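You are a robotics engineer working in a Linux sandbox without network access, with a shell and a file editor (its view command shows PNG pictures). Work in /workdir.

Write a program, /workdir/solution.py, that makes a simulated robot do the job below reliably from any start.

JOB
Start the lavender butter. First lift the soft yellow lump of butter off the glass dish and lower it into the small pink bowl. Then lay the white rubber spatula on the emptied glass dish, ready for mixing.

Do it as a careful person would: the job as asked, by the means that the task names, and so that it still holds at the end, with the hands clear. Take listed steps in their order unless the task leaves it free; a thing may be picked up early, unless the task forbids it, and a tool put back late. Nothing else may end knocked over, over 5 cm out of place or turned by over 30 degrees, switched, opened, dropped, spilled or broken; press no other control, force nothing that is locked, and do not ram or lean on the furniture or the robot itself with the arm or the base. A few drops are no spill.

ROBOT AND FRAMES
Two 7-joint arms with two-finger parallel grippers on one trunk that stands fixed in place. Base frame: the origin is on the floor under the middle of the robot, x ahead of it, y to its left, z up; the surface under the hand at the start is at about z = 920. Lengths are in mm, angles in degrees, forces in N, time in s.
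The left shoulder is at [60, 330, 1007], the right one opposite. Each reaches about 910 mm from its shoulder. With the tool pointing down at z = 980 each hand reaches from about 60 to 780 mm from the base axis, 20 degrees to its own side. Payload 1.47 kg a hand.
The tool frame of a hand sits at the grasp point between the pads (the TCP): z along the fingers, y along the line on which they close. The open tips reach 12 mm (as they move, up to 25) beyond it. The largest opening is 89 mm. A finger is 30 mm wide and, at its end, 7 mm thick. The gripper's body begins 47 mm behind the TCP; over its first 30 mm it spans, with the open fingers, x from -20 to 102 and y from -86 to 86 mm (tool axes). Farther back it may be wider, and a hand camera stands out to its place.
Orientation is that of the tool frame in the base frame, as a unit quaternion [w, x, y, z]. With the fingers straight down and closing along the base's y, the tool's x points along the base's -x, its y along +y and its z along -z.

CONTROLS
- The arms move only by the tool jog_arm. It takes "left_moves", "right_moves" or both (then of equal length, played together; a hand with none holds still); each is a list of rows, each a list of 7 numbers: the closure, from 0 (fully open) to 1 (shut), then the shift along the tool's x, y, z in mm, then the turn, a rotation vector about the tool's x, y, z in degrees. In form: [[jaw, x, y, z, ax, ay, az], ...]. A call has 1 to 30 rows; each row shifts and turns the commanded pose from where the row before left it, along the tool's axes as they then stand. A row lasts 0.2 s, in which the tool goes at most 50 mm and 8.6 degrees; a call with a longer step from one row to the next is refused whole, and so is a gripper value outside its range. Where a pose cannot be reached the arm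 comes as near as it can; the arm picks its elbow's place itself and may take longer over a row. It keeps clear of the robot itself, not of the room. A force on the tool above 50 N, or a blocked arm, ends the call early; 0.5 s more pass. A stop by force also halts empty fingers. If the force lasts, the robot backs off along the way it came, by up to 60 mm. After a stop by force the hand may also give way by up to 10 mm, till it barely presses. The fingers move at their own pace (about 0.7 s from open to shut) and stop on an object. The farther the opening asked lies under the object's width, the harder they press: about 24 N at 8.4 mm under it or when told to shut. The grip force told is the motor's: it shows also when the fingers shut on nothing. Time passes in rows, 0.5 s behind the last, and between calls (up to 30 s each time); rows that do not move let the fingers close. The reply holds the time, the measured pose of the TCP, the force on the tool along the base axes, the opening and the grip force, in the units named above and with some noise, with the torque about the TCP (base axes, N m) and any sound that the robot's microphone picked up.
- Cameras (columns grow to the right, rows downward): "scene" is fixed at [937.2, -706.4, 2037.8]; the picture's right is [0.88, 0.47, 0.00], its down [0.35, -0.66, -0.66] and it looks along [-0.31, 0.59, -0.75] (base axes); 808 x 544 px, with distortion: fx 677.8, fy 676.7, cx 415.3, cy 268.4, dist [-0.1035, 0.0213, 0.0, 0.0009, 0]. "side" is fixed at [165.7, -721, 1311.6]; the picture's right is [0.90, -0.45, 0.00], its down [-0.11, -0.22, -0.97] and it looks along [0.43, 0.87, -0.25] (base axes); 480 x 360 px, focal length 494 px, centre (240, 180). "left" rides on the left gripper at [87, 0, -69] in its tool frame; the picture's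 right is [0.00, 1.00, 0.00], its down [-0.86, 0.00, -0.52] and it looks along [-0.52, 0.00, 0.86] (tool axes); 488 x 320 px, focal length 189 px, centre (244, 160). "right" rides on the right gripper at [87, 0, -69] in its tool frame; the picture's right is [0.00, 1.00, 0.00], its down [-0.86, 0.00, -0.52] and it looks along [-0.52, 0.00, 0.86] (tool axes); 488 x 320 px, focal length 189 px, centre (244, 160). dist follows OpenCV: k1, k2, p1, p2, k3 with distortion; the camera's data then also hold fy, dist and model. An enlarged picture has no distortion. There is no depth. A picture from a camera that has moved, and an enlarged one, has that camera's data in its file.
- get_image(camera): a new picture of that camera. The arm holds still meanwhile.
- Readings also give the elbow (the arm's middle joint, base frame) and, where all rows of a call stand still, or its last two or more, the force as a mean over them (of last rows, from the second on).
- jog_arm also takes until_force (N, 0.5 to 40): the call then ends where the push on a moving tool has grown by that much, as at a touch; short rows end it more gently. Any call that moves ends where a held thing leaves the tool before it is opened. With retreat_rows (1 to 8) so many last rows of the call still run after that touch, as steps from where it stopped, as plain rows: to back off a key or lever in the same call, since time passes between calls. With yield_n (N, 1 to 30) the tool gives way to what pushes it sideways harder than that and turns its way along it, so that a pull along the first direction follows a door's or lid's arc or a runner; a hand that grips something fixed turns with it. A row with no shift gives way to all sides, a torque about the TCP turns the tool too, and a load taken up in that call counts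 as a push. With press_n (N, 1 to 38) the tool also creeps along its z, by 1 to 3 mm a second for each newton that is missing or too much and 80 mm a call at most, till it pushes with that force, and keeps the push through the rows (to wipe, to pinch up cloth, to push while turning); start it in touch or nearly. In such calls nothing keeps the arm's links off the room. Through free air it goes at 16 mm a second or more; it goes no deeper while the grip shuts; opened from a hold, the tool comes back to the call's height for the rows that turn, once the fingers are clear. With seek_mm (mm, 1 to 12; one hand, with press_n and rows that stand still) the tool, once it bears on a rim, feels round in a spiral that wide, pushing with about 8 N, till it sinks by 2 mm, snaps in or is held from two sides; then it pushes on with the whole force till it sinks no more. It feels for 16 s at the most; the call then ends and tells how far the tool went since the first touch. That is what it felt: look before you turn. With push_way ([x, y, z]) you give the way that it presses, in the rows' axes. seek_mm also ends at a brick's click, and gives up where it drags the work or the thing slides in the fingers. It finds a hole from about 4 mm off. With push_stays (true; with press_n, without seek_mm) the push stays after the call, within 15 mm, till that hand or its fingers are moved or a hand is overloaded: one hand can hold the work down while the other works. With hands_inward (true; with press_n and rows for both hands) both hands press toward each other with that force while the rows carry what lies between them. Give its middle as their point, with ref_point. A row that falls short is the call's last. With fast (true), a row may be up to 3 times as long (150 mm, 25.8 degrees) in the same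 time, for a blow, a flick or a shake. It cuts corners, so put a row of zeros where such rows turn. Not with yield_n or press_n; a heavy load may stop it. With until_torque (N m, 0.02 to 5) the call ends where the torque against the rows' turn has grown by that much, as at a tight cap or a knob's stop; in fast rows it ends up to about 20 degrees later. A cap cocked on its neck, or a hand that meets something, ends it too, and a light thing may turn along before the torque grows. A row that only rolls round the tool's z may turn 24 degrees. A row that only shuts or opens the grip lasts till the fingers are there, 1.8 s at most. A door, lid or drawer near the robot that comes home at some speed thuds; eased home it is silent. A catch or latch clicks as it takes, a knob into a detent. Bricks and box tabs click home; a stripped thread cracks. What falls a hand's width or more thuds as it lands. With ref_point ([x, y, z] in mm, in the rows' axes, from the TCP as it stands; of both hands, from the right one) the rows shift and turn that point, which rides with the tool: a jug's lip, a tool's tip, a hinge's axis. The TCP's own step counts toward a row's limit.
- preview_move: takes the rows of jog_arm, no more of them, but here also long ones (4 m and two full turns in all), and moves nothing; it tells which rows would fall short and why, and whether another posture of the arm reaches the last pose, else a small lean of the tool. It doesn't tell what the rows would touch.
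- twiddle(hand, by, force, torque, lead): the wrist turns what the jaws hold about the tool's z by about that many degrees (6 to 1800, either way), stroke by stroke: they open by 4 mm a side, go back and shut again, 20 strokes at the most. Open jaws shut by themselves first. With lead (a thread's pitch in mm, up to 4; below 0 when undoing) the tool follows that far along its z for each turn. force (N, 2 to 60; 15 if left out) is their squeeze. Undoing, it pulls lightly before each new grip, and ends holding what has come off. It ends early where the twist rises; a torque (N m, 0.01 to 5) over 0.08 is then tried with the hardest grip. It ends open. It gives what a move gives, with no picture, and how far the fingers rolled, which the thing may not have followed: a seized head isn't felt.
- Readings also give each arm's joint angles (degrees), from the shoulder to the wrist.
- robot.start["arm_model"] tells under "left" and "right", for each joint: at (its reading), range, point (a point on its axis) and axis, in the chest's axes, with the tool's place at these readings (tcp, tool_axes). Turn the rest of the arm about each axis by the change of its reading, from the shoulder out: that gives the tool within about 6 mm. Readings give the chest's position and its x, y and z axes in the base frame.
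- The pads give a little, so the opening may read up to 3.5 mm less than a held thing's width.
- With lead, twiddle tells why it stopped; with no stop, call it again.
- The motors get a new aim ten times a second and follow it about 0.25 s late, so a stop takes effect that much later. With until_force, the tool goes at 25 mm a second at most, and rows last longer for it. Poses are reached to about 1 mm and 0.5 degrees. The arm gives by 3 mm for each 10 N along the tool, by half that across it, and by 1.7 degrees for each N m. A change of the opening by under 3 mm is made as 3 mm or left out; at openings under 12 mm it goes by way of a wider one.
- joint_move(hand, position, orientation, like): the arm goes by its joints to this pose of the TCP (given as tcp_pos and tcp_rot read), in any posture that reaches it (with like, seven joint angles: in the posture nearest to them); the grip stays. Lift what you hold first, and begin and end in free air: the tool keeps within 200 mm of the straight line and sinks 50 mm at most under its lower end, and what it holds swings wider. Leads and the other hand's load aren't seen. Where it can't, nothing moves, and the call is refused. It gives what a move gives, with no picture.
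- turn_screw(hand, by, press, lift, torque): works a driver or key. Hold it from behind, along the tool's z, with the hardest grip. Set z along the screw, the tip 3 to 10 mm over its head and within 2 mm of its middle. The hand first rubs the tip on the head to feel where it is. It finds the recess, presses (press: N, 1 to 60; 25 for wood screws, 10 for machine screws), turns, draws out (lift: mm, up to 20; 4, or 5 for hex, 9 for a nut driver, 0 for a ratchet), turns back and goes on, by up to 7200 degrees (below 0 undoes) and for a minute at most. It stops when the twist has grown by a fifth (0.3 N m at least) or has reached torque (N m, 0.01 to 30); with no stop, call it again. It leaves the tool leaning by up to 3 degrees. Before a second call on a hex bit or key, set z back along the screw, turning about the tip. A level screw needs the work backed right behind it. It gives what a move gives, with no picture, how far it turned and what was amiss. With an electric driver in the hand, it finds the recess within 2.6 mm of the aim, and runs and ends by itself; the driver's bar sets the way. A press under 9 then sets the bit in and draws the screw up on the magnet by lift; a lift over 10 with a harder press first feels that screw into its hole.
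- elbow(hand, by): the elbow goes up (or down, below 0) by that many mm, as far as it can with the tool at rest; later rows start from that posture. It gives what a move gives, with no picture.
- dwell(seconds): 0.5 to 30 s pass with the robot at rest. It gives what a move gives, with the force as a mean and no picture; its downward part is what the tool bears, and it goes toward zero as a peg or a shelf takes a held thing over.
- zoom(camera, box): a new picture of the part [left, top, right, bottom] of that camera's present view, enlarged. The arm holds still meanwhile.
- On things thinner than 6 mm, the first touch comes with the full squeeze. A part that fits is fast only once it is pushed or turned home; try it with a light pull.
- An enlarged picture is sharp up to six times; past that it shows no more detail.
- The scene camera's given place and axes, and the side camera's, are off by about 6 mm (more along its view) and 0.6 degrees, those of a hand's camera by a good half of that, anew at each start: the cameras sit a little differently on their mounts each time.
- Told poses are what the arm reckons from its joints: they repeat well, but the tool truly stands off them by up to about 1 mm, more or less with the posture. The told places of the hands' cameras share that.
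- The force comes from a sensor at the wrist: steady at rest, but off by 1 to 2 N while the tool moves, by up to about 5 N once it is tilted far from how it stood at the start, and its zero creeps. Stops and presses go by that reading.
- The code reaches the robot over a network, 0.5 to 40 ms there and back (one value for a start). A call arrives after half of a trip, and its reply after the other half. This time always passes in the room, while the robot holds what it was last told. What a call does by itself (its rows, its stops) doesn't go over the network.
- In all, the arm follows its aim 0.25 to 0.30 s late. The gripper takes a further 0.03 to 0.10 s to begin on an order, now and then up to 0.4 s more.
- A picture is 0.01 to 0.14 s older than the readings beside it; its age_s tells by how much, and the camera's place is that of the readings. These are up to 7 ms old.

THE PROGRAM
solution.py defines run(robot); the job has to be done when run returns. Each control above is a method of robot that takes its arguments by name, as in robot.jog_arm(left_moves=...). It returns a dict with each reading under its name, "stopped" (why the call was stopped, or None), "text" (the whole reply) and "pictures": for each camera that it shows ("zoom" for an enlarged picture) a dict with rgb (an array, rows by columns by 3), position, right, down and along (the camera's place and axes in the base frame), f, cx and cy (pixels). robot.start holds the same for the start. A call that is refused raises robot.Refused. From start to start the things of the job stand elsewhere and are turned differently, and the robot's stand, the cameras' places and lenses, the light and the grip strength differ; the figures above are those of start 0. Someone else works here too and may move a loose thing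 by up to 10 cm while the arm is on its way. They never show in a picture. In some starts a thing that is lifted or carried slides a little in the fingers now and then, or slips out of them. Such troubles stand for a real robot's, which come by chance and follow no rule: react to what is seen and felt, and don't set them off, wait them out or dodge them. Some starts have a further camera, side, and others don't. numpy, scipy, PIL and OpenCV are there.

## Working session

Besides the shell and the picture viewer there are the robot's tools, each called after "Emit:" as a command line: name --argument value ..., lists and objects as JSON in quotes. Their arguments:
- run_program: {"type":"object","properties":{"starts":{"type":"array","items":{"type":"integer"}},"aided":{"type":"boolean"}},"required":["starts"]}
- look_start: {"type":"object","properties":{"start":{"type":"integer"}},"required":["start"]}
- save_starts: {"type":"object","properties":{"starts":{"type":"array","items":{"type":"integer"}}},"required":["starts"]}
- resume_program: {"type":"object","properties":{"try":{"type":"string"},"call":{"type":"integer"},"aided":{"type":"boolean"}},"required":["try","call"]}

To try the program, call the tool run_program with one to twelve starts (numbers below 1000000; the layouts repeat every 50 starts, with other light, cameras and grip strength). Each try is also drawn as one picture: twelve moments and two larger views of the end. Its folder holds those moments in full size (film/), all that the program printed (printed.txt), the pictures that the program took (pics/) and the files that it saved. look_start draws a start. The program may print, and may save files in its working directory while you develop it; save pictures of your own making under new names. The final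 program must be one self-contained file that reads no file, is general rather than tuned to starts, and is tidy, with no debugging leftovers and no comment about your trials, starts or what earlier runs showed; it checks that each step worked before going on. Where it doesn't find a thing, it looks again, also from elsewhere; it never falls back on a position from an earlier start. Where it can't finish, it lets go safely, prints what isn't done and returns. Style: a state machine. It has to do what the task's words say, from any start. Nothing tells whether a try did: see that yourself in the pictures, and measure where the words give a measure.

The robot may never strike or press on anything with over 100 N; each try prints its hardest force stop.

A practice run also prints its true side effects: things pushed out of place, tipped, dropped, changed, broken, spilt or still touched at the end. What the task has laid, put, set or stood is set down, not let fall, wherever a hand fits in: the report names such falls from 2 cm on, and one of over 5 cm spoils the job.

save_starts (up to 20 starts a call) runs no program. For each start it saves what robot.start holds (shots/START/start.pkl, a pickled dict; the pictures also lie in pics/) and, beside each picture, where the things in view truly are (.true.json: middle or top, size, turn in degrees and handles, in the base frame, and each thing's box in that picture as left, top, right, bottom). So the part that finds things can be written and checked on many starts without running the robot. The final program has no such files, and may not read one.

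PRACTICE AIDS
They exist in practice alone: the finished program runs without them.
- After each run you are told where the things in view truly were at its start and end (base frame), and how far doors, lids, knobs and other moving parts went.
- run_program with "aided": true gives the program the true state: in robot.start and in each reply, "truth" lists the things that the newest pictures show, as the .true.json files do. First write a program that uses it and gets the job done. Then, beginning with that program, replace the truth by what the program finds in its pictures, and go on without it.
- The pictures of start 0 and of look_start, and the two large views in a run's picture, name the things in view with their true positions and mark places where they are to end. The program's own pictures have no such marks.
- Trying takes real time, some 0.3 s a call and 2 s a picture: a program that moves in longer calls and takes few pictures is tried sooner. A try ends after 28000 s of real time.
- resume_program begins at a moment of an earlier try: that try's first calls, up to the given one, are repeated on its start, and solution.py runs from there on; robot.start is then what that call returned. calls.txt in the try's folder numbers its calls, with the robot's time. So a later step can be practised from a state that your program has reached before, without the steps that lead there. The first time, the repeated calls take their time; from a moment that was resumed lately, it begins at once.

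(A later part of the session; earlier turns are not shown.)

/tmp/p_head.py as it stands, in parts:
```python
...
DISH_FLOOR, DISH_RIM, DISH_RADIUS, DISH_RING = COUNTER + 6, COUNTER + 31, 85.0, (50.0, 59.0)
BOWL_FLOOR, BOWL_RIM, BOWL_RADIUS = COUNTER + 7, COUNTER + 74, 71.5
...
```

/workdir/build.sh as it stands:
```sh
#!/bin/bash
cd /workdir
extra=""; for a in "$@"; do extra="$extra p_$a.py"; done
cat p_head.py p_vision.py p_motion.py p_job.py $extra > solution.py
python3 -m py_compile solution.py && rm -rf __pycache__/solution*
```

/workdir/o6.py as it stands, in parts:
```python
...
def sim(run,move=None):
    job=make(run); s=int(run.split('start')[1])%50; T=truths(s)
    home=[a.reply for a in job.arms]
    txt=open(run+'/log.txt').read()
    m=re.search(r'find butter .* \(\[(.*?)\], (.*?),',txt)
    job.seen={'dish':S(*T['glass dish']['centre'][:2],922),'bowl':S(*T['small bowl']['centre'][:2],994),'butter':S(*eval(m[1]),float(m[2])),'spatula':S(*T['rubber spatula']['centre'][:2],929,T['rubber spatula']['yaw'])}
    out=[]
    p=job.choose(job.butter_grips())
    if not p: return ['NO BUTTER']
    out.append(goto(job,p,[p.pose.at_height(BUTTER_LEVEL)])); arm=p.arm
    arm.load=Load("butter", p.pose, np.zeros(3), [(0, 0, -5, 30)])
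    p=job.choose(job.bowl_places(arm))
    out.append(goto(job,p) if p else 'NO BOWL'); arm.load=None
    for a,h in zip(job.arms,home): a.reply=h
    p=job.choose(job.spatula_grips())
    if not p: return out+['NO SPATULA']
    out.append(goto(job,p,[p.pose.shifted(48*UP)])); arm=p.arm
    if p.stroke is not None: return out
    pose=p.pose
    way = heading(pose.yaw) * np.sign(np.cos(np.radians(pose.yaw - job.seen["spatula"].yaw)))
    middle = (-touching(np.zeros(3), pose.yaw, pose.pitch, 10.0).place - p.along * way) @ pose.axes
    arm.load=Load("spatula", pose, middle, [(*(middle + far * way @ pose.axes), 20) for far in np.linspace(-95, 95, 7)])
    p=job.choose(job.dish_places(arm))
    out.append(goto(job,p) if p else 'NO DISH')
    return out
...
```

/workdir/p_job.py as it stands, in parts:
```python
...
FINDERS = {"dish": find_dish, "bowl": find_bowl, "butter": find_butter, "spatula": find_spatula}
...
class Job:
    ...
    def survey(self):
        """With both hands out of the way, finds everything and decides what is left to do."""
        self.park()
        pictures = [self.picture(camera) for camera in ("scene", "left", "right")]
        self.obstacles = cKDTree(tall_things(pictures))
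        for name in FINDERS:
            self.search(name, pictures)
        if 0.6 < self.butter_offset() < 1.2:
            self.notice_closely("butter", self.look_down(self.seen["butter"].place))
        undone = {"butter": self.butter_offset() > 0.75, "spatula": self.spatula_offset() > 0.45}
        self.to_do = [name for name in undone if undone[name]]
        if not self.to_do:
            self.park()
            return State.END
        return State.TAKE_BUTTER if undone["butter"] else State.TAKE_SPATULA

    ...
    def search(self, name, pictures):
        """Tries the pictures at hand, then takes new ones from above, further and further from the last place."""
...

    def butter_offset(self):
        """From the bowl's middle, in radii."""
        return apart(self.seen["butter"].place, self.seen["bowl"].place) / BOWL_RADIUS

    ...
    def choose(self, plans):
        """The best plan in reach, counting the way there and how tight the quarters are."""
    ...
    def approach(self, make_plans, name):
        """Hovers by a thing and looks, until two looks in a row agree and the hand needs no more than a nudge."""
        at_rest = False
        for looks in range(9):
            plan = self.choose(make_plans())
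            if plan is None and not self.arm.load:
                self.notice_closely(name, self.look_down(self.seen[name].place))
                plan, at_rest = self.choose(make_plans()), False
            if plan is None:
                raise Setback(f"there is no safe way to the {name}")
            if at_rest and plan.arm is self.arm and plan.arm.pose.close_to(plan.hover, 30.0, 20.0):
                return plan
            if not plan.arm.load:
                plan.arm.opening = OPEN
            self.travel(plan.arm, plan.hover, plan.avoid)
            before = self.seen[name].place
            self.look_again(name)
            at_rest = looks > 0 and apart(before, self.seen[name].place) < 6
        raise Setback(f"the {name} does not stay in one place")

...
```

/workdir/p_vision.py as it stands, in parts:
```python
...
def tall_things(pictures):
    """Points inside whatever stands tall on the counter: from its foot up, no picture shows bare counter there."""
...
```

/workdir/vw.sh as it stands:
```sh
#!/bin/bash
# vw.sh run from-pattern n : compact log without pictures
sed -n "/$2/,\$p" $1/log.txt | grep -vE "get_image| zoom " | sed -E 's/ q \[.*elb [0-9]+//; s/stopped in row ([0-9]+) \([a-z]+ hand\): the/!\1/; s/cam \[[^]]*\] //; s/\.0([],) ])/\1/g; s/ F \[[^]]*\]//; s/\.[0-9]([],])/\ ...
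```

View /workdir/v/a.png

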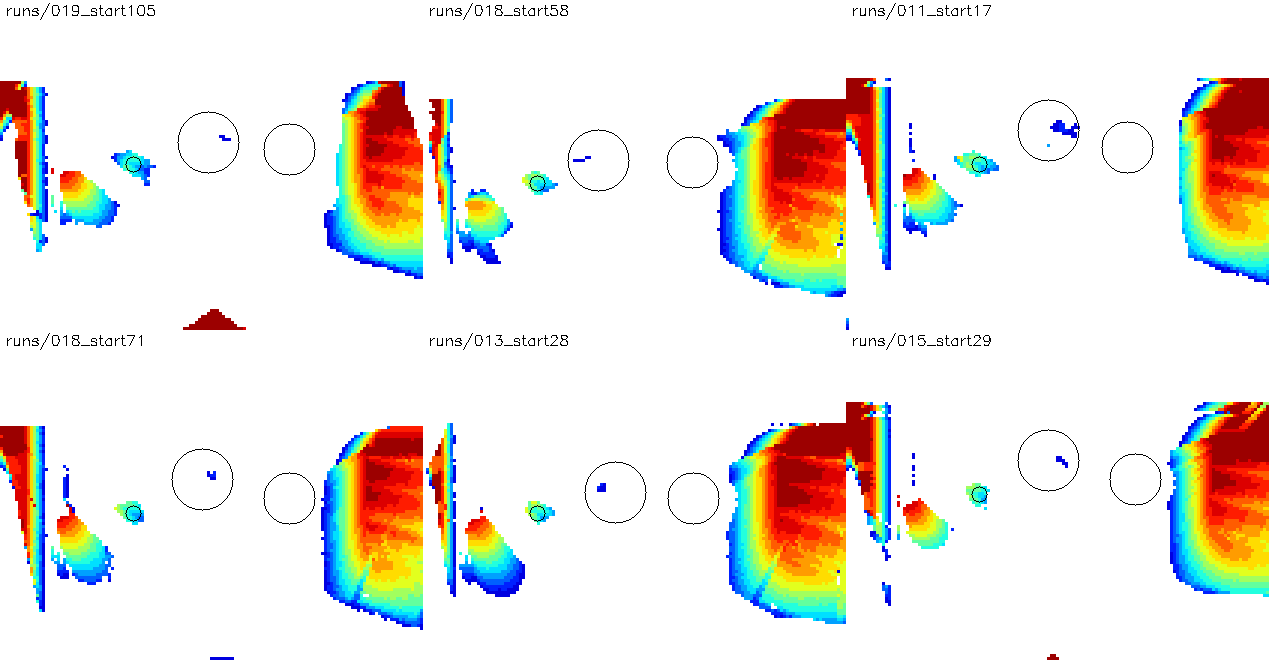

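```bash
cd /workdir && python3 - <<'E'
s=open('p_job.py').read()
s=s.replace('''        self.obstacles = cKDTree(tall_things(pictures))
        for name in FINDERS:
            self.search(name, pictures)
''','''        self.obstacles = cKDTree(tall_things(pictures))
        for name in FINDERS:
            self.search(name, pictures)
        self.clear_map()
''')
s=s.replace('''    def butter_offset(self):''','''    def clear_map(self):
        """Takes off the map what only seems to stand over things that are known to be low."""
        points = self.obstacles.data
        for name, radius in (("dish", DISH_RADIUS + 15), ("bowl", BOWL_RADIUS), ("butter", 40.0)):
            points = points[np.linalg.norm(points[:, :2] - self.seen[name].place[:2], axis=1) > radius]
        self.obstacles = cKDTree(points)

    def butter_offset(self):''')
open('p_job.py','w').write(s)
s=open('o6.py').read()
s=s.replace("    out=[]\n    p=job.choose(job.butter","    job.clear_map(); out=[]\n    p=job.choose(job.butter")
open('o6.py','w').write(s)
E
export OMP_NUM_THREADS=1 OPENBLAS_NUM_THREADS=1; (timeout 550 python3 o6.py 0 > v/o0.txt 2>&1 &  timeout 550 python3 o6.py 1 > v/o1.txt 2>&1; wait); cat v/o0.txt v/o1.txt | sort -n | tr -d "'" | tr -s ' '; cat cov.py
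```

```text
0 (l, 0, , 35, 35) (l, 0, , 35, 35) (r, 50, , 35, 35) (r, 50, , 35, 35) 1
1 (l, 0, , 35, 35) (l, 0, , 35, 35) (l, 55, H, 35, 27) 1
2 (l, 0, , 35, 35) (l, 0, , 35, 35) (l, 25, , 35, 33) (l, 25, , 35, 35) 1
3 (l, 0, , 35, 35) (l, 0, , 35, 35) (l, 30, , 35, 35) (l, 30, , 35, 35) 1
4 (l, 0, , 35, 35) (l, 0, , 35, 33) (r, 45, H, 35, 35) 1
5 (l, 0, , 35, 26) (l, 0, , 35, 35) (r, 0, , 35, 30) (r, 0, , 34, 35) 1
6 (l, 0, , 35, 35) (l, 0, , 35, 32) (l, 10, , 35, 30) (l, 10, , 35, 35) 1
7 (l, 0, , 35, 35) (l, 0, , 35, 32) (r, 0, , 35, 35) (r, 0, , 35, 35) 1
8 (l, 0, , 35, 35) (l, 0, , 35, 35) (l, 50, H, 35, 32) 1
9 (l, 0, , 35, 35) (l, 0, , 35, 34) (r, 40, , 35, 35) (r, 40, , 35, 35) 1
10 (l, 0, , 35, 35) (l, 0, , 35, 31) (r, 25, , 35, 35) (r, 25, , 35, 35) 1
11 (l, 0, , 35, 35) (l, 0, , 35, 35) (r, 35, , 35, 35) (r, 35, , 35, 35) 1
12 (r, 0, , 35, 35) (r, 0, , 35, 35) (r, 50, H, 35, 26) 1
13 (l, 0, , 35, 35) (l, 0, , 35, 32) (l, 35, , 35, 35) (l, 35, , 35, 35) 1
14 (l, 0, , 35, 35) (l, 0, , 35, 35) (l, 55, H, 35, 27) 1
15 (l, 0, , 35, 35) (l, 0, , 35, 34) (l, 40, , 35, 31) (l, 40, , 35, 35) 1
16 (l, 0, , 35, 35) (l, 0, , 35, 33) (r, 15, , 35, 35) (r, 15, , 35, 35) 1
17 (l, 0, , 35, 35) (l, 0, , 35, 32) (l, 45, , 35, 35) (l, 45, , 35, 35) 1
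18 (l, 0, , 35, 35) (l, 0, , 35, 33) (r, 30, , 35, 26) (r, 30, , 35, 35) 3
19 (l, 0, , 35, 35) (l, 0, , 35, 35) (l, 15, , 35, 28) (l, 15, , 32, 35) 2
20 (l, 0, , 35, 35) (l, 0, , 35, 33) (l, 40, H, 35, 30) 1
21 (l, 0, , 35, 35) (l, 0, , 35, 29) (l, 5, , 35, 27) (l, 5, , 35, 35) 1
22 (l, 0, , 35, 35) (l, 0, , 35, 35) (l, 55, H, 35, 35) 2
23 (l, 0, , 35, 35) (l, 0, , 35, 35) (r, 35, , 35, 29) (r, 35, , 35, 35) 1
24 (l, 0, , 35, 35) (l, 0, , 35, 35) (r, 50, , 35, 35) (r, 50, , 35, 35) 1
25 (l, 0, , 35, 35) (l, 0, , 35, 33) (r, 35, , 35, 35) (r, 35, , 35, 35) 1
26 (l, 0, , 35, 35) (l, 0, , 35, 35) (l, 55, , 35, 35) (l, 55, , 35, 35) 1
27 (l, 0, , 35, 35) (l, 0, , 35, 35) (r, 40, , 35, 35) (r, 40, , 35, 35) 1
28 (l, 0, , 35, 35) (l, 0, , 35, 35) (l, 20, , 35, 31) (l, 20, , 35, 35) 2
29 (l, 0, , 35, 35) (l, 0, , 35, 34) (l, 0, , 35, 35) (l, 0, , 34, 35) 1
from pl import *
from multiprocessing import Pool
cv2.setNumThreads(1)
J={}
def one(a):
    run,x,y,yaw=a
    if run not in J:
        J[run]=make(run); T=truths(int(run.split('start')[1]))
        J[run].seen=dict(dish=S(*T['glass dish']['centre'][:2],922),bowl=S(*T['small bowl']['centre'][:2],994))
    job=J[run]; job.seen['spatula']=S(x,y,929,yaw); t=time.time()
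    p=job.choose(job.spatula_grips())
    return '.' if p is None else ('DW' if np.linalg.norm(p.stroke)>100 else 'dw')[p.opening<50] if p.stroke is not None else {12:'G',-15:'g',-50:'h',-80:'e'}.get(p.along,'?')
xs=range(800,961,20); ys=(-190,-130,-60,0,130); yaws=(0,45,90,135,180,225,270,315)
for run in sys.argv[1:]:
    R=iter(Pool(2).map(one,[(run,x,y,w) for x in xs for y in ys for w in yaws],4))
    print(run,ys)
    for x in xs: print(x,' '.join(''.join(next(R) for w in yaws) for y in ys))
```

```bash
cd /workdir && sed -i "s/truths(int(run.split('start')\[1\]))/truths(int(run.split('start')[1])%50)/; s/xs=range(800,961,20)/xs=range(820,941,20)/" cov.py && export OMP_NUM_THREADS=1 OPENBLAS_NUM_THREADS=1; time timeout 570 python3 cov.py runs/019_start123
```

```text
runs/019_start123 (-190, -130, -60, 0, 130)
820 GGDGGGDG GGDGGGDG GGDGGGDG GGDGGGDG GGWGGGDW
840 GgDGGGDG GGDGGGDG GGDGGGDG GGWGGGDg GGWDGGWW
860 GgDGGGDG GhDGGGDG GGWGGGDg GGWGGGWh GGWWGGWW
880 GWWGGDWG GhWGGDWG GhWWGGwW ggWWGG.W gg.WGG.W
900 gWWGGWWG gWWGGW.g gh.wGW.W hh..GG.W hh.WGG.W
920 gW.GGW.g gW..GW.e hW..G..w he.....e he.W...W
940 hW..GW.e hW...... he...... ee...... e......W
real	1m9.682s
user	2m17.397s
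sys	0m0.131s
```

```bash
cd /workdir && sed -i 's/at_rest = looks > 0 and apart(before, self.seen\[name\].place) < 6/at_rest = looks > 0 and apart(before, self.seen[name].place) < 3 * (looks + 1)/' p_job.py && for s in 103 105; do ./vw.sh runs/019_start$s "felt butter" 16; grep -B8 "felt butter" runs/019_start$s/log.txt | grep TRUE | tail -2; done
```

```text
   felt butter -1.6 pitch 0
   find bowl 140 None
30 t52.4 jog l n2 f ask53 [509, 244, 954] [90, -0, -0] w 53 0 
   TRUE butter lump [505, 242, 943] None None 974.0
   TRUE small bowl [510, 244, 957] -11 0 [920, 994]
31 t53.3 jog l n2 f ask53 [509, 244, 967] [90, -0, -0] w 53.4 0 
   TRUE butter lump [504, 241, 946] None None 975.0
32 t54.5 jog l n2 f ask70 [509, 244, 967] [90, -0, -0] w 70.6 0 
   TRUE butter lump [496, 240, 947] None None 976.0
33 t55.4 jog l n2 f ask70 [509, 244, 981] [90, -0, -0] w 70.6 0.1 
   TRUE butter lump [493, 239, 946] None None 975.0
34 t56.6 jog l n2 f ask88 [509, 244, 982] [90, -0, -0] w 87.8 0 
35 t57.5 jog l n2 f ask88 [508, 244, 995] [90, -0, -0] w 87.8 0 
36 t58.9 jog l n4 f ask88 [511, 244, 1054] [90, 0, 0] w 87.8 0.1 
37 t60.9 jog l n7 f ask88 [510, 244, 1239] [90, 0, 0] w 87.8 0.1 
38 t62.2 joi l n1 f ask89 [368, 470, 1280] [115, -20, -0] w 87.8 0 
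   TRUE butter lump [510.0, 243.0, 956.0] None None 987.0
   TRUE butter lump [510.0, 242.0, 943.0] None None 973.0
   felt butter -1.8 pitch 0
   find bowl 140 None
29 t49.6 jog l n2 f ask53 [481, 211, 954] [120, 0, -0] w 52.4 0.1 
   TRUE butter lump [491, 208, 943] None None 973.0
30 t50.5 jog l n2 f ask53 [480, 211, 967] [120, 0, 0] w 52.4 0.1 
   TRUE butter lump [492, 206, 947] None None 976.0
31 t51.7 jog l n2 f ask69 [480, 211, 967] [120, 0, 0] w 69.2 0.1 
   TRUE butter lump [499, 211, 949] None None 976.0
32 t52.7 jog l n2 f ask69 [481, 211, 981] [120, 0, 0] w 69.5 0.1 
   TRUE butter lump [507, 212, 949] None None 976.0
33 t53.8 jog l n2 f ask86 [481, 211, 981] [120, 0, 0] w 86.3 0 
34 t54.8 jog l n2 f ask86 [481, 211, 995] [120, 0, 0] w 86.3 0 
35 t56.2 jog l n4 f ask86 [481, 211, 1053] [120, 0, 0] w 86.3 0.1 
36 t58.1 jog l n7 f ask86 [481, 212, 1240] [120, -0, 0] w 86.3 0.2 
37 t60.6 joi l n1 f ask89 [370, 469, 1280] [115, -20, 0] w 86.3 0.1 
38 t62.2 jog l n1 f ask89 [369, 470, 1280] [115, -20, 0] w 86.3 0 
   TRUE butter lump [486.0, 204.0, 956.0] None None 986.0
   TRUE butter lump [486.0, 204.0, 943.0] None None 973.0
```

```bash
cd /workdir && ./build.sh dev near
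```

```text
(no output)
```

Emit:
run_program --starts '[153,166,158,117,129,173]' --aided true

```text
start 153: the program ran to its end; ended at 238 s after 150 calls; force stops 0; side effects: butter dish was pushed out of place; picture: runs/020_start153/film.png
truly, at the start (base frame, mm): butter lump middle [536.0, -26.0, 938.0]; pink bowl top [514.0, 244.0, 927.0], turned -12.0 degrees; rubber spatula middle [798.0, 0.0, 928.0], turned 143.0 degrees; glass dish middle [535.0, -24.0, 935.0], turned 76.0 degrees; small bowl middle [514.0, 244.0, 957.0], turned -12.0 degrees; teaspoon middle [425.0, 67.0, 928.0], turned -83.0 degrees; corn cob middle [528.0, 498.0, 1077.0], turned -90.0 degrees; jar cap middle [625.0, -209.0, 1032.0], turned 117.0 degrees; lavender sprig middle [523.0, -212.0, 924.0], turned -176.0 degrees; corn cob middle [604.0, 526.0, 1076.0], turned 90.0 degrees
truly, at the end (base frame, mm): butter lump middle [500.0, 246.0, 946.0]; pink bowl top [514.0, 244.0, 927.0], turned -12.0 degrees; rubber spatula middle [457.0, -30.0, 956.0], turned 149.0 degrees; glass dish middle [463.0, -36.0, 938.0], turned 101.0 degrees; corn cob middle [528.0, 498.0, 1077.0], turned -90.0 degrees; corn cob middle [604.0, 526.0, 1076.0], turned 90.0 degrees; grill plate middle [642.0, 528.0, 1048.0], turned 90.0 degrees; chicken drumstick middle [679.0, 446.0, 1066.0]; dish towel middle [549.0, -304.0, 938.0], its own corners [[624.0, -267.0, 934.0], [623.0, -338.0, 927.0], [642.0, -337.0, 939.0], [654.0, -290.0, 926.0]], 20% lying open; chicken thigh middle [703.0, 618.0, 1066.0]; small bowl middle [514.0, 244.0, 957.0], turned -12.0 degrees; electric grill middle [642.0, 528.0, 980.0], turned 90.0 degrees; jar cap middle [625.0, -209.0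, 1032.0], turned 117.0 degrees; chicken thigh middle [752.0, 441.0, 1065.0]; chicken drumstick middle [759.0, 552.0, 1066.0]
LOWER_BUTTER: the butter slipped out of the fingers
LAY_SPATULA: the spatula slipped out of the fingers

start 166: the program ran to its end; ended at 274 s after 170 calls; force stops 0; side effects: none; picture: runs/020_start166/film.png
truly, at the start (base frame, mm): butter lump middle [436.0, -26.0, 938.0]; pink bowl top [467.0, 192.0, 927.0], turned -88.0 degrees; rubber spatula middle [690.0, -40.0, 928.0], turned 98.0 degrees; glass dish middle [435.0, -24.0, 935.0], turned 76.0 degrees; jar cap middle [525.0, -209.0, 1032.0], turned 117.0 degrees; lavender jar middle [525.0, -209.0, 976.0], turned 117.0 degrees; lavender sprig middle [423.0, -212.0, 924.0], turned -176.0 degrees; teaspoon middle [325.0, 67.0, 928.0], turned -83.0 degrees; dish towel middle [449.0, -304.0, 938.0], its own corners [[524.0, -267.0, 934.0], [523.0, -338.0, 927.0], [542.0, -337.0, 939.0], [554.0, -290.0, 926.0]], 20% lying open; small bowl middle [467.0, 192.0, 957.0], turned -88.0 degrees; lavender sprig middle [633.0, -275.0, 924.0], turned -170.0 degrees; large mug middle [626.0, -360.0, 982.0], turned -54.0 degrees; corn cob middle [428.0, 498.0, 1077.0], turned -90.0 degrees; cutting board middle [716.0, -2.0, 922.0], turned 89.0 degrees
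truly, at the end (base frame, mm): butter lump middle [468.0, 195.0, 953.0]; pink bowl top [467.0, 192.0, 927.0], turned -88.0 degrees; rubber spatula middle [435.0, -19.0, 953.0], turned 50.0 degrees; glass dish middle [435.0, -21.0, 935.0], turned 75.0 degrees; corn cob middle [428.0, 498.0, 1077.0], turned -90.0 degrees; corn cob middle [504.0, 526.0, 1076.0], turned 90.0 degrees; grill plate middle [542.0, 528.0, 1048.0], turned 90.0 degrees; chicken drumstick middle [579.0, 446.0, 1066.0]; chicken thigh middle [603.0, 618.0, 1066.0]; chicken thigh middle [652.0, 441.0, 1065.0]; electric grill middle [542.0, 528.0, 980.0], turned 90.0 degrees; chicken drumstick middle [659.0, 552.0, 1066.0]; dish towel middle [449.0, -304.0, 938.0], its own corners [[524.0, -267.0, 934.0], [523.0, -338.0, 927.0], [542.0, -337.0, 939.0], [554.0, -290.0, 926.0]], 20% lying open; jar cap middle [525.0, -209.0, 1032.0], turned 117.0 degrees; large mug middle [626.0, -360.0, 982.0], turned -54.0 degrees; lavender jar middle [525.0, -209.0, 976.0], turned 117.0 degrees
LOWER_BUTTER: the butter slipped out of the fingers
TAKE_SPATULA: the fingers closed on no spatula
LAY_SPATULA: the spatula slipped out of the fingers

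start 158: the program ran to its end; ended at 924 s after 205 calls; force stops 0; side effects: lavender jar was pushed out of place; butter dish was pushed out of place; picture: runs/020_start158/film.png
truly, at the start (base frame, mm): butter lump middle [515.0, -99.0, 938.0]; pink bowl top [520.0, 154.0, 927.0], turned -167.0 degrees; rubber spatula middle [804.0, 46.0, 928.0], turned 97.0 degrees; glass dish middle [514.0, -97.0, 935.0], turned 90.0 degrees; jar cap middle [575.0, -259.0, 1032.0], turned 117.0 degrees; lavender sprig middle [473.0, -262.0, 924.0], turned -176.0 degrees; teaspoon middle [375.0, 17.0, 928.0], turned -83.0 degrees; lavender jar middle [575.0, -259.0, 976.0], turned 117.0 degrees; small bowl middle [520.0, 154.0, 957.0], turned -167.0 degrees; corn cob middle [478.0, 448.0, 1077.0], turned -90.0 degrees; dish towel middle [499.0, -354.0, 938.0], its own corners [[574.0, -317.0, 934.0], [573.0, -388.0, 927.0], [592.0, -387.0, 939.0], [604.0, -339.0, 926.0]], 20% lying open; corn cob middle [554.0, 476.0, 1076.0], turned 90.0 degrees; chicken drumstick middle [629.0, 397.0, 1066.0]; grill plate middle [592.0, 478.0, 1048.0], turned 90.0 degrees; lavender sprig middle [683.0, -325.0, 924.0], turned -170.0 degrees; chicken thigh middle [702.0, 391.0, 1065.0]
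truly, at the end (base frame, mm): butter lump middle [496.0, 167.0, 951.0]; rubber spatula middle [475.0, -142.0, 953.0], turned -180.0 degrees; glass dish middle [474.0, -144.0, 935.0], turned 72.0 degrees; corn cob middle [478.0, 448.0, 1077.0], turned -90.0 degrees; corn cob middle [554.0, 476.0, 1076.0], turned 90.0 degrees; grill plate middle [592.0, 478.0, 1048.0], turned 90.0 degrees; jar cap middle [565.0, -340.0, 1032.0], turned 120.0 degrees; chicken drumstick middle [629.0, 397.0, 1066.0]; chicken thigh middle [652.0, 568.0, 1066.0]; dish towel middle [485.0, -380.0, 938.0], its own corners [[566.0, -382.0, 933.0], [537.0, -442.0, 927.0], [554.0, -449.0, 938.0], [585.0, -412.0, 925.0]], 20% lying open; electric grill middle [592.0, 478.0, 980.0], turned 90.0 degrees; lavender jar middle [565.0, -340.0, 976.0], turned 120.0 degrees; chicken drumstick middle [709.0, 502.0, 1066.0]; chicken thigh middle [702.0, 391.0, 1065.0]; lavender sprig middle [447.0, -265.0, 924.0], turned 178.0 degrees; large mug middle [676.0, -410.0, 982.0], turned -54.0 degrees
LOWER_BUTTER: the butter slipped out of the fingers
LAY_SPATULA: the spatula slipped out of the fingers
TAKE_SPATULA: there is no safe way to the spatula
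TAKE_SPATULA: there is no safe way to the spatula
LAY_SPATULA: there is no safe way to the dish

start 117: the program ran to its end; ended at 372 s after 169 calls; force stops 0; side effects: none; picture: runs/020_start117/film.png
truly, at the start (base frame, mm): butter lump middle [436.0, -26.0, 938.0]; pink bowl top [480.0, 186.0, 927.0], turned 176.0 degrees; rubber spatula middle [793.0, 91.0, 928.0], turned 66.0 degrees; glass dish middle [435.0, -24.0, 935.0], turned 76.0 degrees; jar cap middle [525.0, -209.0, 1032.0], turned 117.0 degrees; lavender jar middle [525.0, -209.0, 976.0], turned 117.0 degrees; lavender sprig middle [423.0, -212.0, 924.0], turned -176.0 degrees; corn cob middle [428.0, 498.0, 1077.0], turned -90.0 degrees; dish towel middle [449.0, -304.0, 938.0], its own corners [[524.0, -267.0, 934.0], [523.0, -338.0, 927.0], [542.0, -337.0, 939.0], [554.0, -290.0, 926.0]], 20% lying open; small bowl middle [480.0, 186.0, 957.0], turned 176.0 degrees; teaspoon middle [325.0, 67.0, 928.0], turned -83.0 degrees; corn cob middle [504.0, 526.0, 1076.0], turned 90.0 degrees; chicken drumstick middle [579.0, 446.0, 1066.0]; large mug middle [626.0, -360.0, 982.0], turned -54.0 degrees; lavender sprig middle [633.0, -275.0, 924.0], turned -170.0 degrees; grill plate middle [542.0, 528.0, 1048.0], turned 90.0 degrees
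truly, at the end (base frame, mm): butter lump middle [495.0, 170.0, 951.0]; pink bowl top [479.0, 187.0, 927.0], turned 172.0 degrees; rubber spatula middle [432.0, -29.0, 953.0], turned 40.0 degrees; glass dish middle [435.0, -24.0, 935.0], turned 76.0 degrees; corn cob middle [428.0, 498.0, 1077.0], turned -90.0 degrees; corn cob middle [504.0, 526.0, 1076.0], turned 90.0 degrees; grill plate middle [542.0, 528.0, 1048.0], turned 90.0 degrees; chicken drumstick middle [579.0, 446.0, 1066.0]; chicken thigh middle [603.0, 618.0, 1066.0]; chicken thigh middle [652.0, 441.0, 1065.0]; electric grill middle [542.0, 528.0, 980.0], turned 90.0 degrees; chicken drumstick middle [659.0, 552.0, 1066.0]; dish towel middle [449.0, -304.0, 938.0], its own corners [[524.0, -267.0, 934.0], [523.0, -338.0, 927.0], [542.0, -337.0, 939.0], [554.0, -290.0, 926.0]], 20% lying open; jar cap middle [525.0, -209.0, 1032.0], turned 117.0 degrees; large mug middle [626.0, -360.0, 982.0], turned -54.0 degrees; lavender jar middle [525.0, -209.0, 976.0], turned 117.0 degrees
LOWER_BUTTER: the butter slipped out of the fingers
LAY_SPATULA: the spatula slipped out of the fingers
TAKE_SPATULA: the spatula does not stay in one place

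start 129: the program ran to its end; ended at 187 s after 99 calls; force stops 0; side effects: none; picture: runs/020_start129/film.png
truly, at the start (base frame, mm): butter lump middle [436.0, -26.0, 938.0]; pink bowl top [484.0, 208.0, 927.0], turned 90.0 degrees; rubber spatula middle [673.0, 40.0, 928.0], turned 131.0 degrees; glass dish middle [435.0, -24.0, 935.0], turned 76.0 degrees; small bowl middle [484.0, 208.0, 957.0], turned 90.0 degrees; jar cap middle [525.0, -209.0, 1032.0], turned 117.0 degrees; teaspoon middle [325.0, 67.0, 928.0], turned -83.0 degrees; corn cob middle [428.0, 498.0, 1077.0], turned -90.0 degrees; lavender sprig middle [423.0, -212.0, 924.0], turned -176.0 degrees; chicken drumstick middle [579.0, 447.0, 1066.0]; lavender jar middle [525.0, -209.0, 976.0], turned 117.0 degrees; corn cob middle [504.0, 526.0, 1076.0], turned 90.0 degrees; dish towel middle [449.0, -304.0, 938.0], its own corners [[524.0, -267.0, 934.0], [523.0, -338.0, 927.0], [542.0, -337.0, 939.0], [554.0, -289.0, 926.0]], 20% lying open; grill plate middle [542.0, 528.0, 1048.0], turned 90.0 degrees; chicken thigh middle [652.0, 441.0, 1065.0]
truly, at the end (base frame, mm): butter lump middle [476.0, 215.0, 946.0]; pink bowl top [484.0, 208.0, 927.0], turned 90.0 degrees; rubber spatula middle [430.0, -21.0, 954.0], turned 151.0 degrees; glass dish middle [435.0, -24.0, 935.0], turned 76.0 degrees; corn cob middle [428.0, 498.0, 1077.0], turned -90.0 degrees; corn cob middle [504.0, 526.0, 1076.0], turned 90.0 degrees; grill plate middle [542.0, 528.0, 1048.0], turned 90.0 degrees; chicken drumstick middle [579.0, 447.0, 1066.0]; chicken thigh middle [602.0, 618.0, 1066.0]; chicken thigh middle [652.0, 441.0, 1065.0]; electric grill middle [542.0, 528.0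, 980.0], turned 90.0 degrees; chicken drumstick middle [659.0, 552.0, 1066.0]; dish towel middle [449.0, -304.0, 938.0], its own corners [[524.0, -267.0, 934.0], [523.0, -338.0, 927.0], [542.0, -337.0, 939.0], [554.0, -289.0, 926.0]], 20% lying open; jar cap middle [525.0, -209.0, 1032.0], turned 117.0 degrees; large mug middle [626.0, -360.0, 982.0], turned -54.0 degrees; small bowl middle [484.0, 208.0, 957.0], turned 90.0 degrees
LOWER_BUTTER: the butter slipped out of the fingers
LAY_SPATULA: the spatula slipped out of the fingers

start 173: the program ran to its end; ended at 221 s after 137 calls; force stops 0; side effects: none; picture: runs/020_start173/film.png
truly, at the start (base frame, mm): butter lump middle [499.0, -66.0, 938.0]; pink bowl top [514.0, 162.0, 927.0], turned -62.0 degrees; rubber spatula middle [784.0, -37.0, 928.0], turned -114.0 degrees; glass dish middle [500.0, -68.0, 935.0], turned -90.0 degrees; teaspoon middle [375.0, 17.0, 928.0], turned -83.0 degrees; small bowl middle [514.0, 162.0, 957.0], turned -62.0 degrees; jar cap middle [575.0, -259.0, 1032.0], turned 117.0 degrees; lavender sprig middle [473.0, -262.0, 924.0], turned -176.0 degrees; corn cob middle [478.0, 448.0, 1077.0], turned -90.0 degrees; lavender jar middle [575.0, -259.0, 976.0], turned 117.0 degrees
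truly, at the end (base frame, mm): butter lump middle [499.0, 161.0, 949.0]; pink bowl top [514.0, 163.0, 927.0], turned -61.0 degrees; rubber spatula middle [500.0, -64.0, 953.0], turned -140.0 degrees; glass dish middle [500.0, -71.0, 935.0], turned -89.0 degrees; corn cob middle [478.0, 448.0, 1077.0], turned -90.0 degrees; corn cob middle [554.0, 476.0, 1076.0], turned 90.0 degrees; grill plate middle [592.0, 478.0, 1048.0], turned 90.0 degrees; chicken drumstick middle [629.0, 396.0, 1066.0]; chicken thigh middle [653.0, 568.0, 1066.0]; jar cap middle [575.0, -259.0, 1032.0], turned 117.0 degrees; dish towel middle [499.0, -354.0, 938.0], its own corners [[574.0, -317.0, 934.0], [573.0, -388.0, 927.0], [592.0, -387.0, 939.0], [604.0, -340.0, 926.0]], 20% lying open; electric grill middle [592.0, 478.0, 980.0], turned 90.0 degrees; chicken drumstick middle [709.0, 502.0, 1066.0]; chicken thigh middle [702.0, 391.0, 1065.0]; lavender sprig middle [473.0, -262.0, 924.0], turned -176.0 degrees; lavender jar middle [575.0, -259.0, 976.0], turned 117.0 degrees
LOWER_BUTTER: the butter slipped out of the fingers
LAY_SPATULA: the spatula slipped out of the fingers
LAY_SPATULA: the spatula slipped out of the fingers
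```

```bash
cd /workdir && ./vw.sh runs/020_start153 "DROP spatula" 80 | grep -vE " n[23] f ask" | head -48
```

```text
DROP spatula at 63
103 t171.9 jog l n18 f ask0 [603, -32, 1007] [-34, 40, -0] w 0 20.7 
   TRUE rubber spatula [626, -59, 926] 140 2 [918, 933]
   TRUE glass dish [463, -34, 938] 103 3 [917, 958]
PRINT LAY_SPATULA: the spatula slipped out of the fingers
112 t181.4 jog l n1 f ask66 [603, -32, 1050] [-35, 40, 0] w 65.9 0.1 
113 t183.3 jog l n7 f ask66 [603, -32, 1238] [-34, 40, -0] w 65.9 0 
114 t185.7 joi l n1 f ask89 [370, 470, 1280] [115, -20, 0] w 65.9 0 
115 t186.9 jog l n1 f ask89 [369, 470, 1280] [115, -20, 0] w 88.8 0.1 
   find dish 140 ([465, -35, 922], 0, 0.97)
   find bowl 140 ([520, 238, 994], 0, 0.83)
   find butter 140 ([503, 238, 940], 153, 0)
   find spatula 140 ([650, -64, 956], 139, 0.86)
   plan right [641, -57, 974] -41 0 open 50 along 12  cost 1.4 0 room 35 35 top 1280 stretch 605 cpu 0.4
119 t195.2 jog r n25 f ask89 [641, -55, 1049] [-41, 0, -0] w 88.8 0.1 
   find spatula 140 ([627, -61, 929], 139, 0.82)
   plan right [619, -53, 947] -41 0 open 50 along 12  cost 0.1 0.9 room 35 24 top 1050 stretch 579 cpu 0.4
   find spatula 140 ([629, -62, 929], 139, 0.85)
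   plan right [620, -54, 947] -41 0 open 50 along 12  cost 0 0.7 room 35 26 top 1022 stretch 579 cpu 0.4
123 t204.8 jog r n1 f ask50 [620, -54, 1021] [-41, -0, 0] w 50 0 
124 t207.9 jog r n13 f4 ask50 [620, -54, 959] [-41, 0, -0] w 50 0 
125 t209.9 jog r n18 f2.5 ask50 [621, -53, 943] [-41, 0, -0] w 50 0.1 !7 force
   felt None -3.4 pitch 0
   find spatula 140 ([629, -62, 929], 140, 0.63)
127 t215.6 jog r n1 f ask50 [621, -54, 946] [-41, 0, 0] w 50 0 
128 t216.8 jog r n1 f ask0 [621, -54, 946] [-41, 0, -0] w 10.7 28.3 
129 t218.5 jog r n6 f ask0 [647, -44, 994] [-41, 0, -0] w 10.7 27.9 
   TRUE rubber spatula [653, -49, 973] 139 2 [966, 980]
   plan right [455, -30, 976] -30 0 open 35 along 0  cost 0.5 0 room 35 35 top 1004 stretch 472 cpu 0.0
130 t221.3 jog r n11 f ask0 [454, -28, 1003] [-30, 0, 0] w 10.7 27.7 
   TRUE rubber spatula [464, -34, 982] 150 3 [971, 993]
   find dish 140 ([460, -32, 922], 0, 0.74)
   plan right [450, -27, 976] -30 0 open 35 along 0  cost 0 0 room 35 35 top 1004 stretch 471 cpu 0.0
132 t222.2 jog r n1 f ask0 [450, -26, 1004] [-29, -0, -0] w 10.7 28 
   TRUE rubber spatula [459, -31, 982] 150 3 [973, 992]
   find dish 140 ([459, -31, 922], 0, 0.75)
   plan right [449, -25, 976] -30 0 open 35 along 0  cost 0 0 room 35 35 top 1004 stretch 470 cpu 0.0
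134 t223 jog r n1 f ask0 [448, -25, 1004] [-29, 0, -0] w 10.7 27.9 
135 t224.4 jog r n4 f4 ask0 [448, -25, 986] [-29, 0, -0] w 10.7 27.8 
   TRUE rubber spatula [457, -30, 965] 150 3 [955, 976]
136 t225.7 jog r n17 f2.5 ask0 [449, -24, 982] [-29, -0, 0] w 10.7 27.9 !4 force
   TRUE rubber spatula [458, -30, 961] 150 3 [951, 971]
137 t226.9 jog r n16 f2.5 ask0 [448, -24, 980] [-29, -0, 0] w 10.7 28.4 !3 force
   felt spatula 4.3 pitch 0
   find dish 140 ([460, -32, 922], 0, 0.6)
   TRUE rubber spatula [457, -30, 956] 149 2 [948, 965]
145 t235.5 jog r n8 f ask61 [449, -24, 1240] [-29, 0, 0] w 61.5 0 
146 t237.2 joi r n1 f ask89 [368, -471, 1280] [-115, -20, -0] w 61.5 0.1 
```

```bash
cd /workdir && ./vw.sh runs/020_start158 "DROP spatula" 200 | grep -vE " n[23] f ask" | head -85
```

```text
DROP spatula at 93
76 t142.5 jog l n12 f ask0 [588, -18, 1005] [-65, 4, -0] w 0 18 
   TRUE rubber spatula [585, -39, 926] 119 2 [918, 933]
PRINT LAY_SPATULA: the spatula slipped out of the fingers
85 t153 jog l n1 f ask66 [587, -17, 1046] [-65, 4, -0] w 65.9 0.1 
86 t155.2 jog l n7 f ask66 [490, 42, 1241] [-65, 5, -0] w 65.9 0.1 
87 t158.1 joi l n1 f ask89 [370, 470, 1279] [115, -20, -0] w 65.9 0 
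88 t159 jog l n1 f ask89 [370, 469, 1279] [115, -20, -0] w 89 0 
   find dish 140 ([515, -75, 922], 0, 0.93)
   find bowl 140 ([521, 178, 994], 0, 0.44)
   find butter 140 ([490, 203, 940], 120, 0)
   find spatula 140 ([600, -38, 956], 118, 0.84)
   plan right [596, -29, 977] -62 15 open 50 along 12  cost 2 5.1 room 35 9 top 1280 stretch 582 cpu 13.4
92 t177.6 jog r n25 f ask89 [585, -11, 1049] [-62, 15, 0] w 89 0.1 
   find spatula 140 ([589, -43, 942], 118, 0.81)
   find dish 40 ([515, -94, 922], 0, 0.91)
   plan right [585, -35, 962] -50 20 open 56 along 12  cost 2.1 7.4 room 35 4 top 1049 stretch 549 cpu 15.6
   find spatula 140 ([586, -37, 929], 119, 0.95)
   find dish 40 ([515, -94, 922], 0, 0.88)
96 t226.7 jog r n18 f ask89 [479, -97, 1163] [29, 30, -0] w 89 0.1 
   find spatula 140 ([584, -36, 929], 119, 0.95)
   find dish 40 ([515, -94, 922], 0, 0.89)
   plan right [589, -48, 949] 143 30 open 62 along -15  cost 6.8 10.8 room 35 -2 top 1163 stretch 614 cpu 27.5
98 t258.7 jog r n23 f ask89 [597, -76, 1013] [143, 30, -0] w 89 0.1 
   find spatula 140 ([585, -40, 929], 119, 0.95)
   find dish 40 ([513, -94, 922], 0, 0.87)
   plan right [593, -56, 949] -85 30 open 62 along -15  cost 7.4 11.1 room 35 -3 top 1014 stretch 608 cpu 25.3
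100 t291.6 jog r n30 f ask89 [582, -37, 1015] [-40, 30, 0] w 89 0 
101 t293.6 jog r n7 f ask89 [578, -27, 1014] [-85, 30, -0] w 89 0 
   find spatula 140 ([585, -38, 929], 119, 0.95)
   find dish 40 ([515, -96, 922], 0, 0.73)
103 t325 jog r n23 f ask89 [478, -99, 1162] [29, 30, -0] w 89 0.1 
   find spatula 140 ([584, -36, 929], 119, 0.95)
   find dish 40 ([515, -94, 922], 0, 0.88)
   plan right [589, -48, 949] 143 30 open 62 along -15  cost 6.8 10.8 room 35 -2 top 1163 stretch 614 cpu 24.5
105 t356 jog r n23 f ask89 [597, -74, 1013] [143, 30, -0] w 89 0.1 
   find spatula 140 ([585, -38, 929], 119, 0.94)
   find dish 40 ([513, -94, 922], 0, 0.81)
107 t387.7 jog r n23 f ask89 [478, -98, 1163] [29, 29, 0] w 89 0.1 
   find spatula 140 ([584, -36, 929], 119, 0.94)
   find dish 40 ([515, -93, 922], 0, 0.88)
   plan right [590, -48, 950] 131 30 open 56 along -15  cost 5.8 11 room 35 -3 top 1164 stretch 590 cpu 24.8
109 t418.3 jog r n21 f ask89 [614, -76, 1015] [131, 30, -0] w 89 0 
   find spatula 140 ([585, -38, 929], 119, 0.94)
   find dish 40 ([515, -97, 922], 0, 0.88)
111 t447.5 jog r n21 f ask89 [478, -97, 1162] [29, 30, -0] w 89 0.1 
   find spatula 140 ([584, -36, 929], 119, 0.95)
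   find dish 40 ([515, -94, 922], 0, 0.89)
   plan right [589, -48, 949] 143 30 open 62 along -15  cost 6.8 10.8 room 35 -2 top 1162 stretch 614 cpu 23.9
113 t477.9 jog r n23 f ask89 [596, -75, 1013] [142, 30, 0] w 89 0.1 
   find spatula 140 ([585, -40, 929], 119, 0.94)
   find dish 40 ([513, -96, 922], 0, 0.86)
115 t506.3 jog r n23 f ask89 [476, -98, 1163] [28, 30, 0] w 89 0.1 
   find spatula 140 ([585, -37, 929], 119, 0.94)
   find dish 40 ([515, -94, 922], 0, 0.88)
PRINT TAKE_SPATULA: there is no safe way to the spatula
117 t531.5 jog r n1 f ask89 [477, -98, 1163] [28, 30, -0] w 89 0.1 
119 t535.2 joi r n1 f ask89 [369, -469, 1279] [-114, -20, 0] w 89 0 
   find dish 140 ([515, -75, 922], 0, 0.93)
   find bowl 140 ([521, 178, 994], 0, 0.46)
   find butter 140 ([490, 203, 940], 120, 0)
   find spatula 140 ([586, -17, 929], 118, 0.91)
123 t571.4 jog r n28 f ask89 [481, -80, 1162] [30, 30, -0] w 89 0.1 
   find spatula 140 ([585, -37, 929], 119, 0.95)
   find dish 40 ([515, -94, 922], 0, 0.91)
PRINT TAKE_SPATULA: there is no safe way to the spatula
125 t598.1 jog r n1 f ask89 [482, -81, 1162] [30, 30, -0] w 89 0 
127 t601.9 joi r n1 f ask89 [369, -470, 1280] [-115, -20, -0] w 89 0.1 
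   find dish 140 ([515, -75, 922], 0, 0.92)
   find bowl 140 ([521, 178, 994], 0, 0.43)
   find butter 140 ([490, 204, 940], 120, 0)
   find spatula 140 ([586, -17, 929], 118, 0.89)
131 t638.3 jog r n28 f ask89 [479, -80, 1160] [30, 30, -0] w 89 0 
   find spatula 140 ([584, -36, 929], 119, 0.95)
   find dish 40 ([515, -94, 922], 0, 0.91)
   plan right [589, -48, 949] 143 30 open 62 along -15  cost 6.8 10.8 room 35 -2 top 1161 stretch 614 cpu 24.6
133 t669.4 jog r n23 f ask89 [597, -75, 1014] [142, 29, 0] w 89 0.1 
   find spatula 140 ([585, -38, 929], 119, 0.94)
   find dish 40 ([513, -96, 922], 0, 0.86)
135 t699.8 jog r n23 f ask89 [478, -98, 1162] [28, 29, 0] w 89 0.1 
   find spatula 140 ([584, -37, 929], 119, 0.95)
   find dish 40 ([515, -93, 922], 0, 0.89)
   plan right [592, -53, 948] -85 20 open 62 along -15  cost 6.3 10.9 room 35 -3 top 1162 stretch 592 cpu 24.6
137 t731.3 jog r n23 f ask89 [589, -27, 1018] [-84, 20, 0] w 89 0.1 
   find spatula 140 ([586, -38, 929], 119, 0.95)
```

```bash
cd /workdir && grep -B14 "DROP spatula" runs/020_start153/log.txt | grep -v get_image | sed -E 's/ q \[.*elb [0-9]+//; s/cam \[[^]]*\] //' | cut -c1-150; grep -n "TRUE glass" runs/020_start153/log.txt; echo; ./vw.sh runs/020_start158 "^137 t731" 200 | grep -vE " n[23] f ask" | head -42
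```

```text
   find spatula 140.0 ([806.2, -85.0, 929.0], 158.0, 0.96)
   plan left [792.0, -79.0, 951.0] -22 40 open 50.0 along 12  cost 2.0 0.0 room 35 35 top 1008 stretch 629 cpu 0.2
96 t153.1 jog l n1 f ask50 [747.7, -62.2, 1008.3] [-22.3, 40.0, 0.1] w 50.0 0.0 F [-1.8, -0.1, -0.7] 
97 t156.6 jog l n14 f4.0 ask50 [792.0, -78.7, 962.4] [-21.7, 39.7, 0.1] w 50.0 0.0 F [-1.3, -0.2, -0.8] 
98 t158.5 jog l n18 f2.5 ask50 [793.0, -78.6, 951.1] [-21.7, 39.8, 0.0] w 50.0 0.0 F [-1.8, 0.2, 0.0] stopped in row 7 (left hand): the force 
   felt None 0.1 pitch 40
   find spatula 140.0 None
100 t164.6 jog l n1 f ask50 [793.1, -78.5, 953.7] [-21.7, 39.7, 0.1] w 50.0 0.1 F [-2.0, 0.0, -1.0] 
101 t165.7 jog l n1 f ask0 [793.0, -78.6, 954.1] [-21.8, 39.9, 0.2] w 10.5 27.6 F [-1.7, -0.5, -0.9] 
   TRUE rubber spatula [804.0, -83.0, 928.0] 158.0 3 [922.0, 935.0]
102 t167.1 jog l n4 f ask0 [789.9, -77.4, 1000.9] [-21.7, 39.8, 0.0] w 10.7 17.2 F [-1.2, -0.3, -1.7] 
   TRUE rubber spatula [802.0, -82.0, 975.0] 158.0 20 [933.0, 1017.0]
   plan left [527.0, -16.0, 980.0] -40 40 open 35.0 along 0.0  cost 0.9 0.0 room 35 35 top 1008 stretch 382 cpu 0.0
DROP spatula at 63
3:   TRUE glass dish [535.0, -24.0, 935.0] 76.0 0 [920.0, 951.0]
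179:   TRUE glass dish [463.0, -34.0, 938.0] 103.0 3 [917.0, 958.0]

137 t731.3 jog r n23 f ask89 [589, -27, 1018] [-84, 20, 0] w 89 0.1 
   find spatula 140 ([586, -38, 929], 119, 0.95)
   find dish 40 ([516, -94, 922], 0, 0.82)
   plan right [594, -55, 949] -85 30 open 62 along -15  cost 5.8 10.7 room 35 -2 top 1019 stretch 610 cpu 24.3
140 t761 jog r n13 f4 ask62 [594, -55, 960] [-85, 29, -0] w 62.1 0.1 
141 t762.1 jog r n17 f2.5 ask62 [594, -55, 956] [-85, 29, -0] w 62.1 0.3 !3 force
142 t763.1 jog r n16 f2.5 ask62 [594, -55, 956] [-85, 29, -0] w 62.1 0.4 !2 force
   felt None 7.2 pitch 30
143 t764.7 jog r n5 f ask62 [579, -28, 1013] [-85, 30, 0] w 62.1 0 
   find spatula 140 ([586, -38, 929], 119, 0.95)
   find dish 40 ([516, -96, 922], 0, 0.75)
145 t766.7 jog r n1 f ask62 [578, -27, 1015] [-85, 30, 0] w 62.1 0.1 
146 t769.9 jog r n13 f4 ask62 [593, -55, 960] [-84, 30, -0] w 62.1 0.1 
147 t771.1 jog r n17 f2.5 ask62 [593, -54, 956] [-84, 29, -0] w 62.1 0 !3 force
148 t772.1 jog r n16 f2.5 ask62 [593, -54, 956] [-84, 30, -0] w 62.1 0.1 !2 force
   felt None 6.9 pitch 30
149 t772.8 jog r n1 f ask62 [593, -54, 960] [-84, 29, -0] w 62.1 0.1 
150 t774 jog r n1 f ask0 [593, -54, 964] [-84, 29, -0] w 18.9 21.5 
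   TRUE glass dish [518, -70, 935] 67 0 [920, 951]
151 t776.1 jog r n8 f ask0 [614, -77, 1008] [-84, 29, -0] w 12.2 21.5 
   TRUE rubber spatula [602, -38, 926] 122 3 [917, 935]
   TRUE glass dish [545, -93, 953] 69 19 [897, 1008]
   plan right [530, -88, 980] 30 30 open 35 along 0  cost 1 0 room 35 35 top 1009 stretch 371 cpu 0.1
152 t780.6 jog r n19 f ask0 [530, -88, 1008] [30, 30, -0] w 12.8 22.1 
   TRUE glass dish [570, -150, 953] 177 19 [900, 1005]
   TRUE jar cap [582, -268, 1032] 103 0 [1018, 1045]
   find dish 140 ([560, -148, 922], 0, 0.49)
   plan right [573, -157, 980] -30 30 open 35 along 0  cost 1.7 3 room 19 24 top 1008 stretch 430 cpu 2.6
154 t786.1 jog r n11 f ask0 [574, -156, 1007] [-29, 29, -0] w 12.2 22.2 
   TRUE glass dish [549, -224, 952] 125 18 [899, 1005]
   TRUE jar cap [566, -339, 1032] 117 0 [1018, 1045]
   TRUE dish towel [486, -379, 938] None None 961.0
   find dish 140 ([558, -207, 922], 0, 0.53)
PRINT LAY_SPATULA: there is no safe way to the dish
157 t790.2 jog r n10 f ask0 [594, -54, 1009] [-84, 29, -1] w 11.5 22 
   TRUE glass dish [524, -72, 953] 70 19 [898, 1007]
   TRUE jar cap [565, -340, 1032] 120 0 [1018, 1045]
158 t793.2 jog r n23 f2.5 ask0 [594, -54, 969] [-84, 29, -1] w 14.4 22.1 !12 forc
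   TRUE glass dish [517, -72, 935] 68 0 [920, 951]
165 t800.5 jog r n1 f ask80 [594, -54, 1011] [-84, 29, -0] w 80 0.1 
166 t802.6 jog r n8 f ask80 [483, -147, 1239] [-84, 29, -0] w 80 0.1 
167 t804.7 joi r n1 f ask89 [369, -469, 1279] [-115, -20, 0] w 80 0.1 
```

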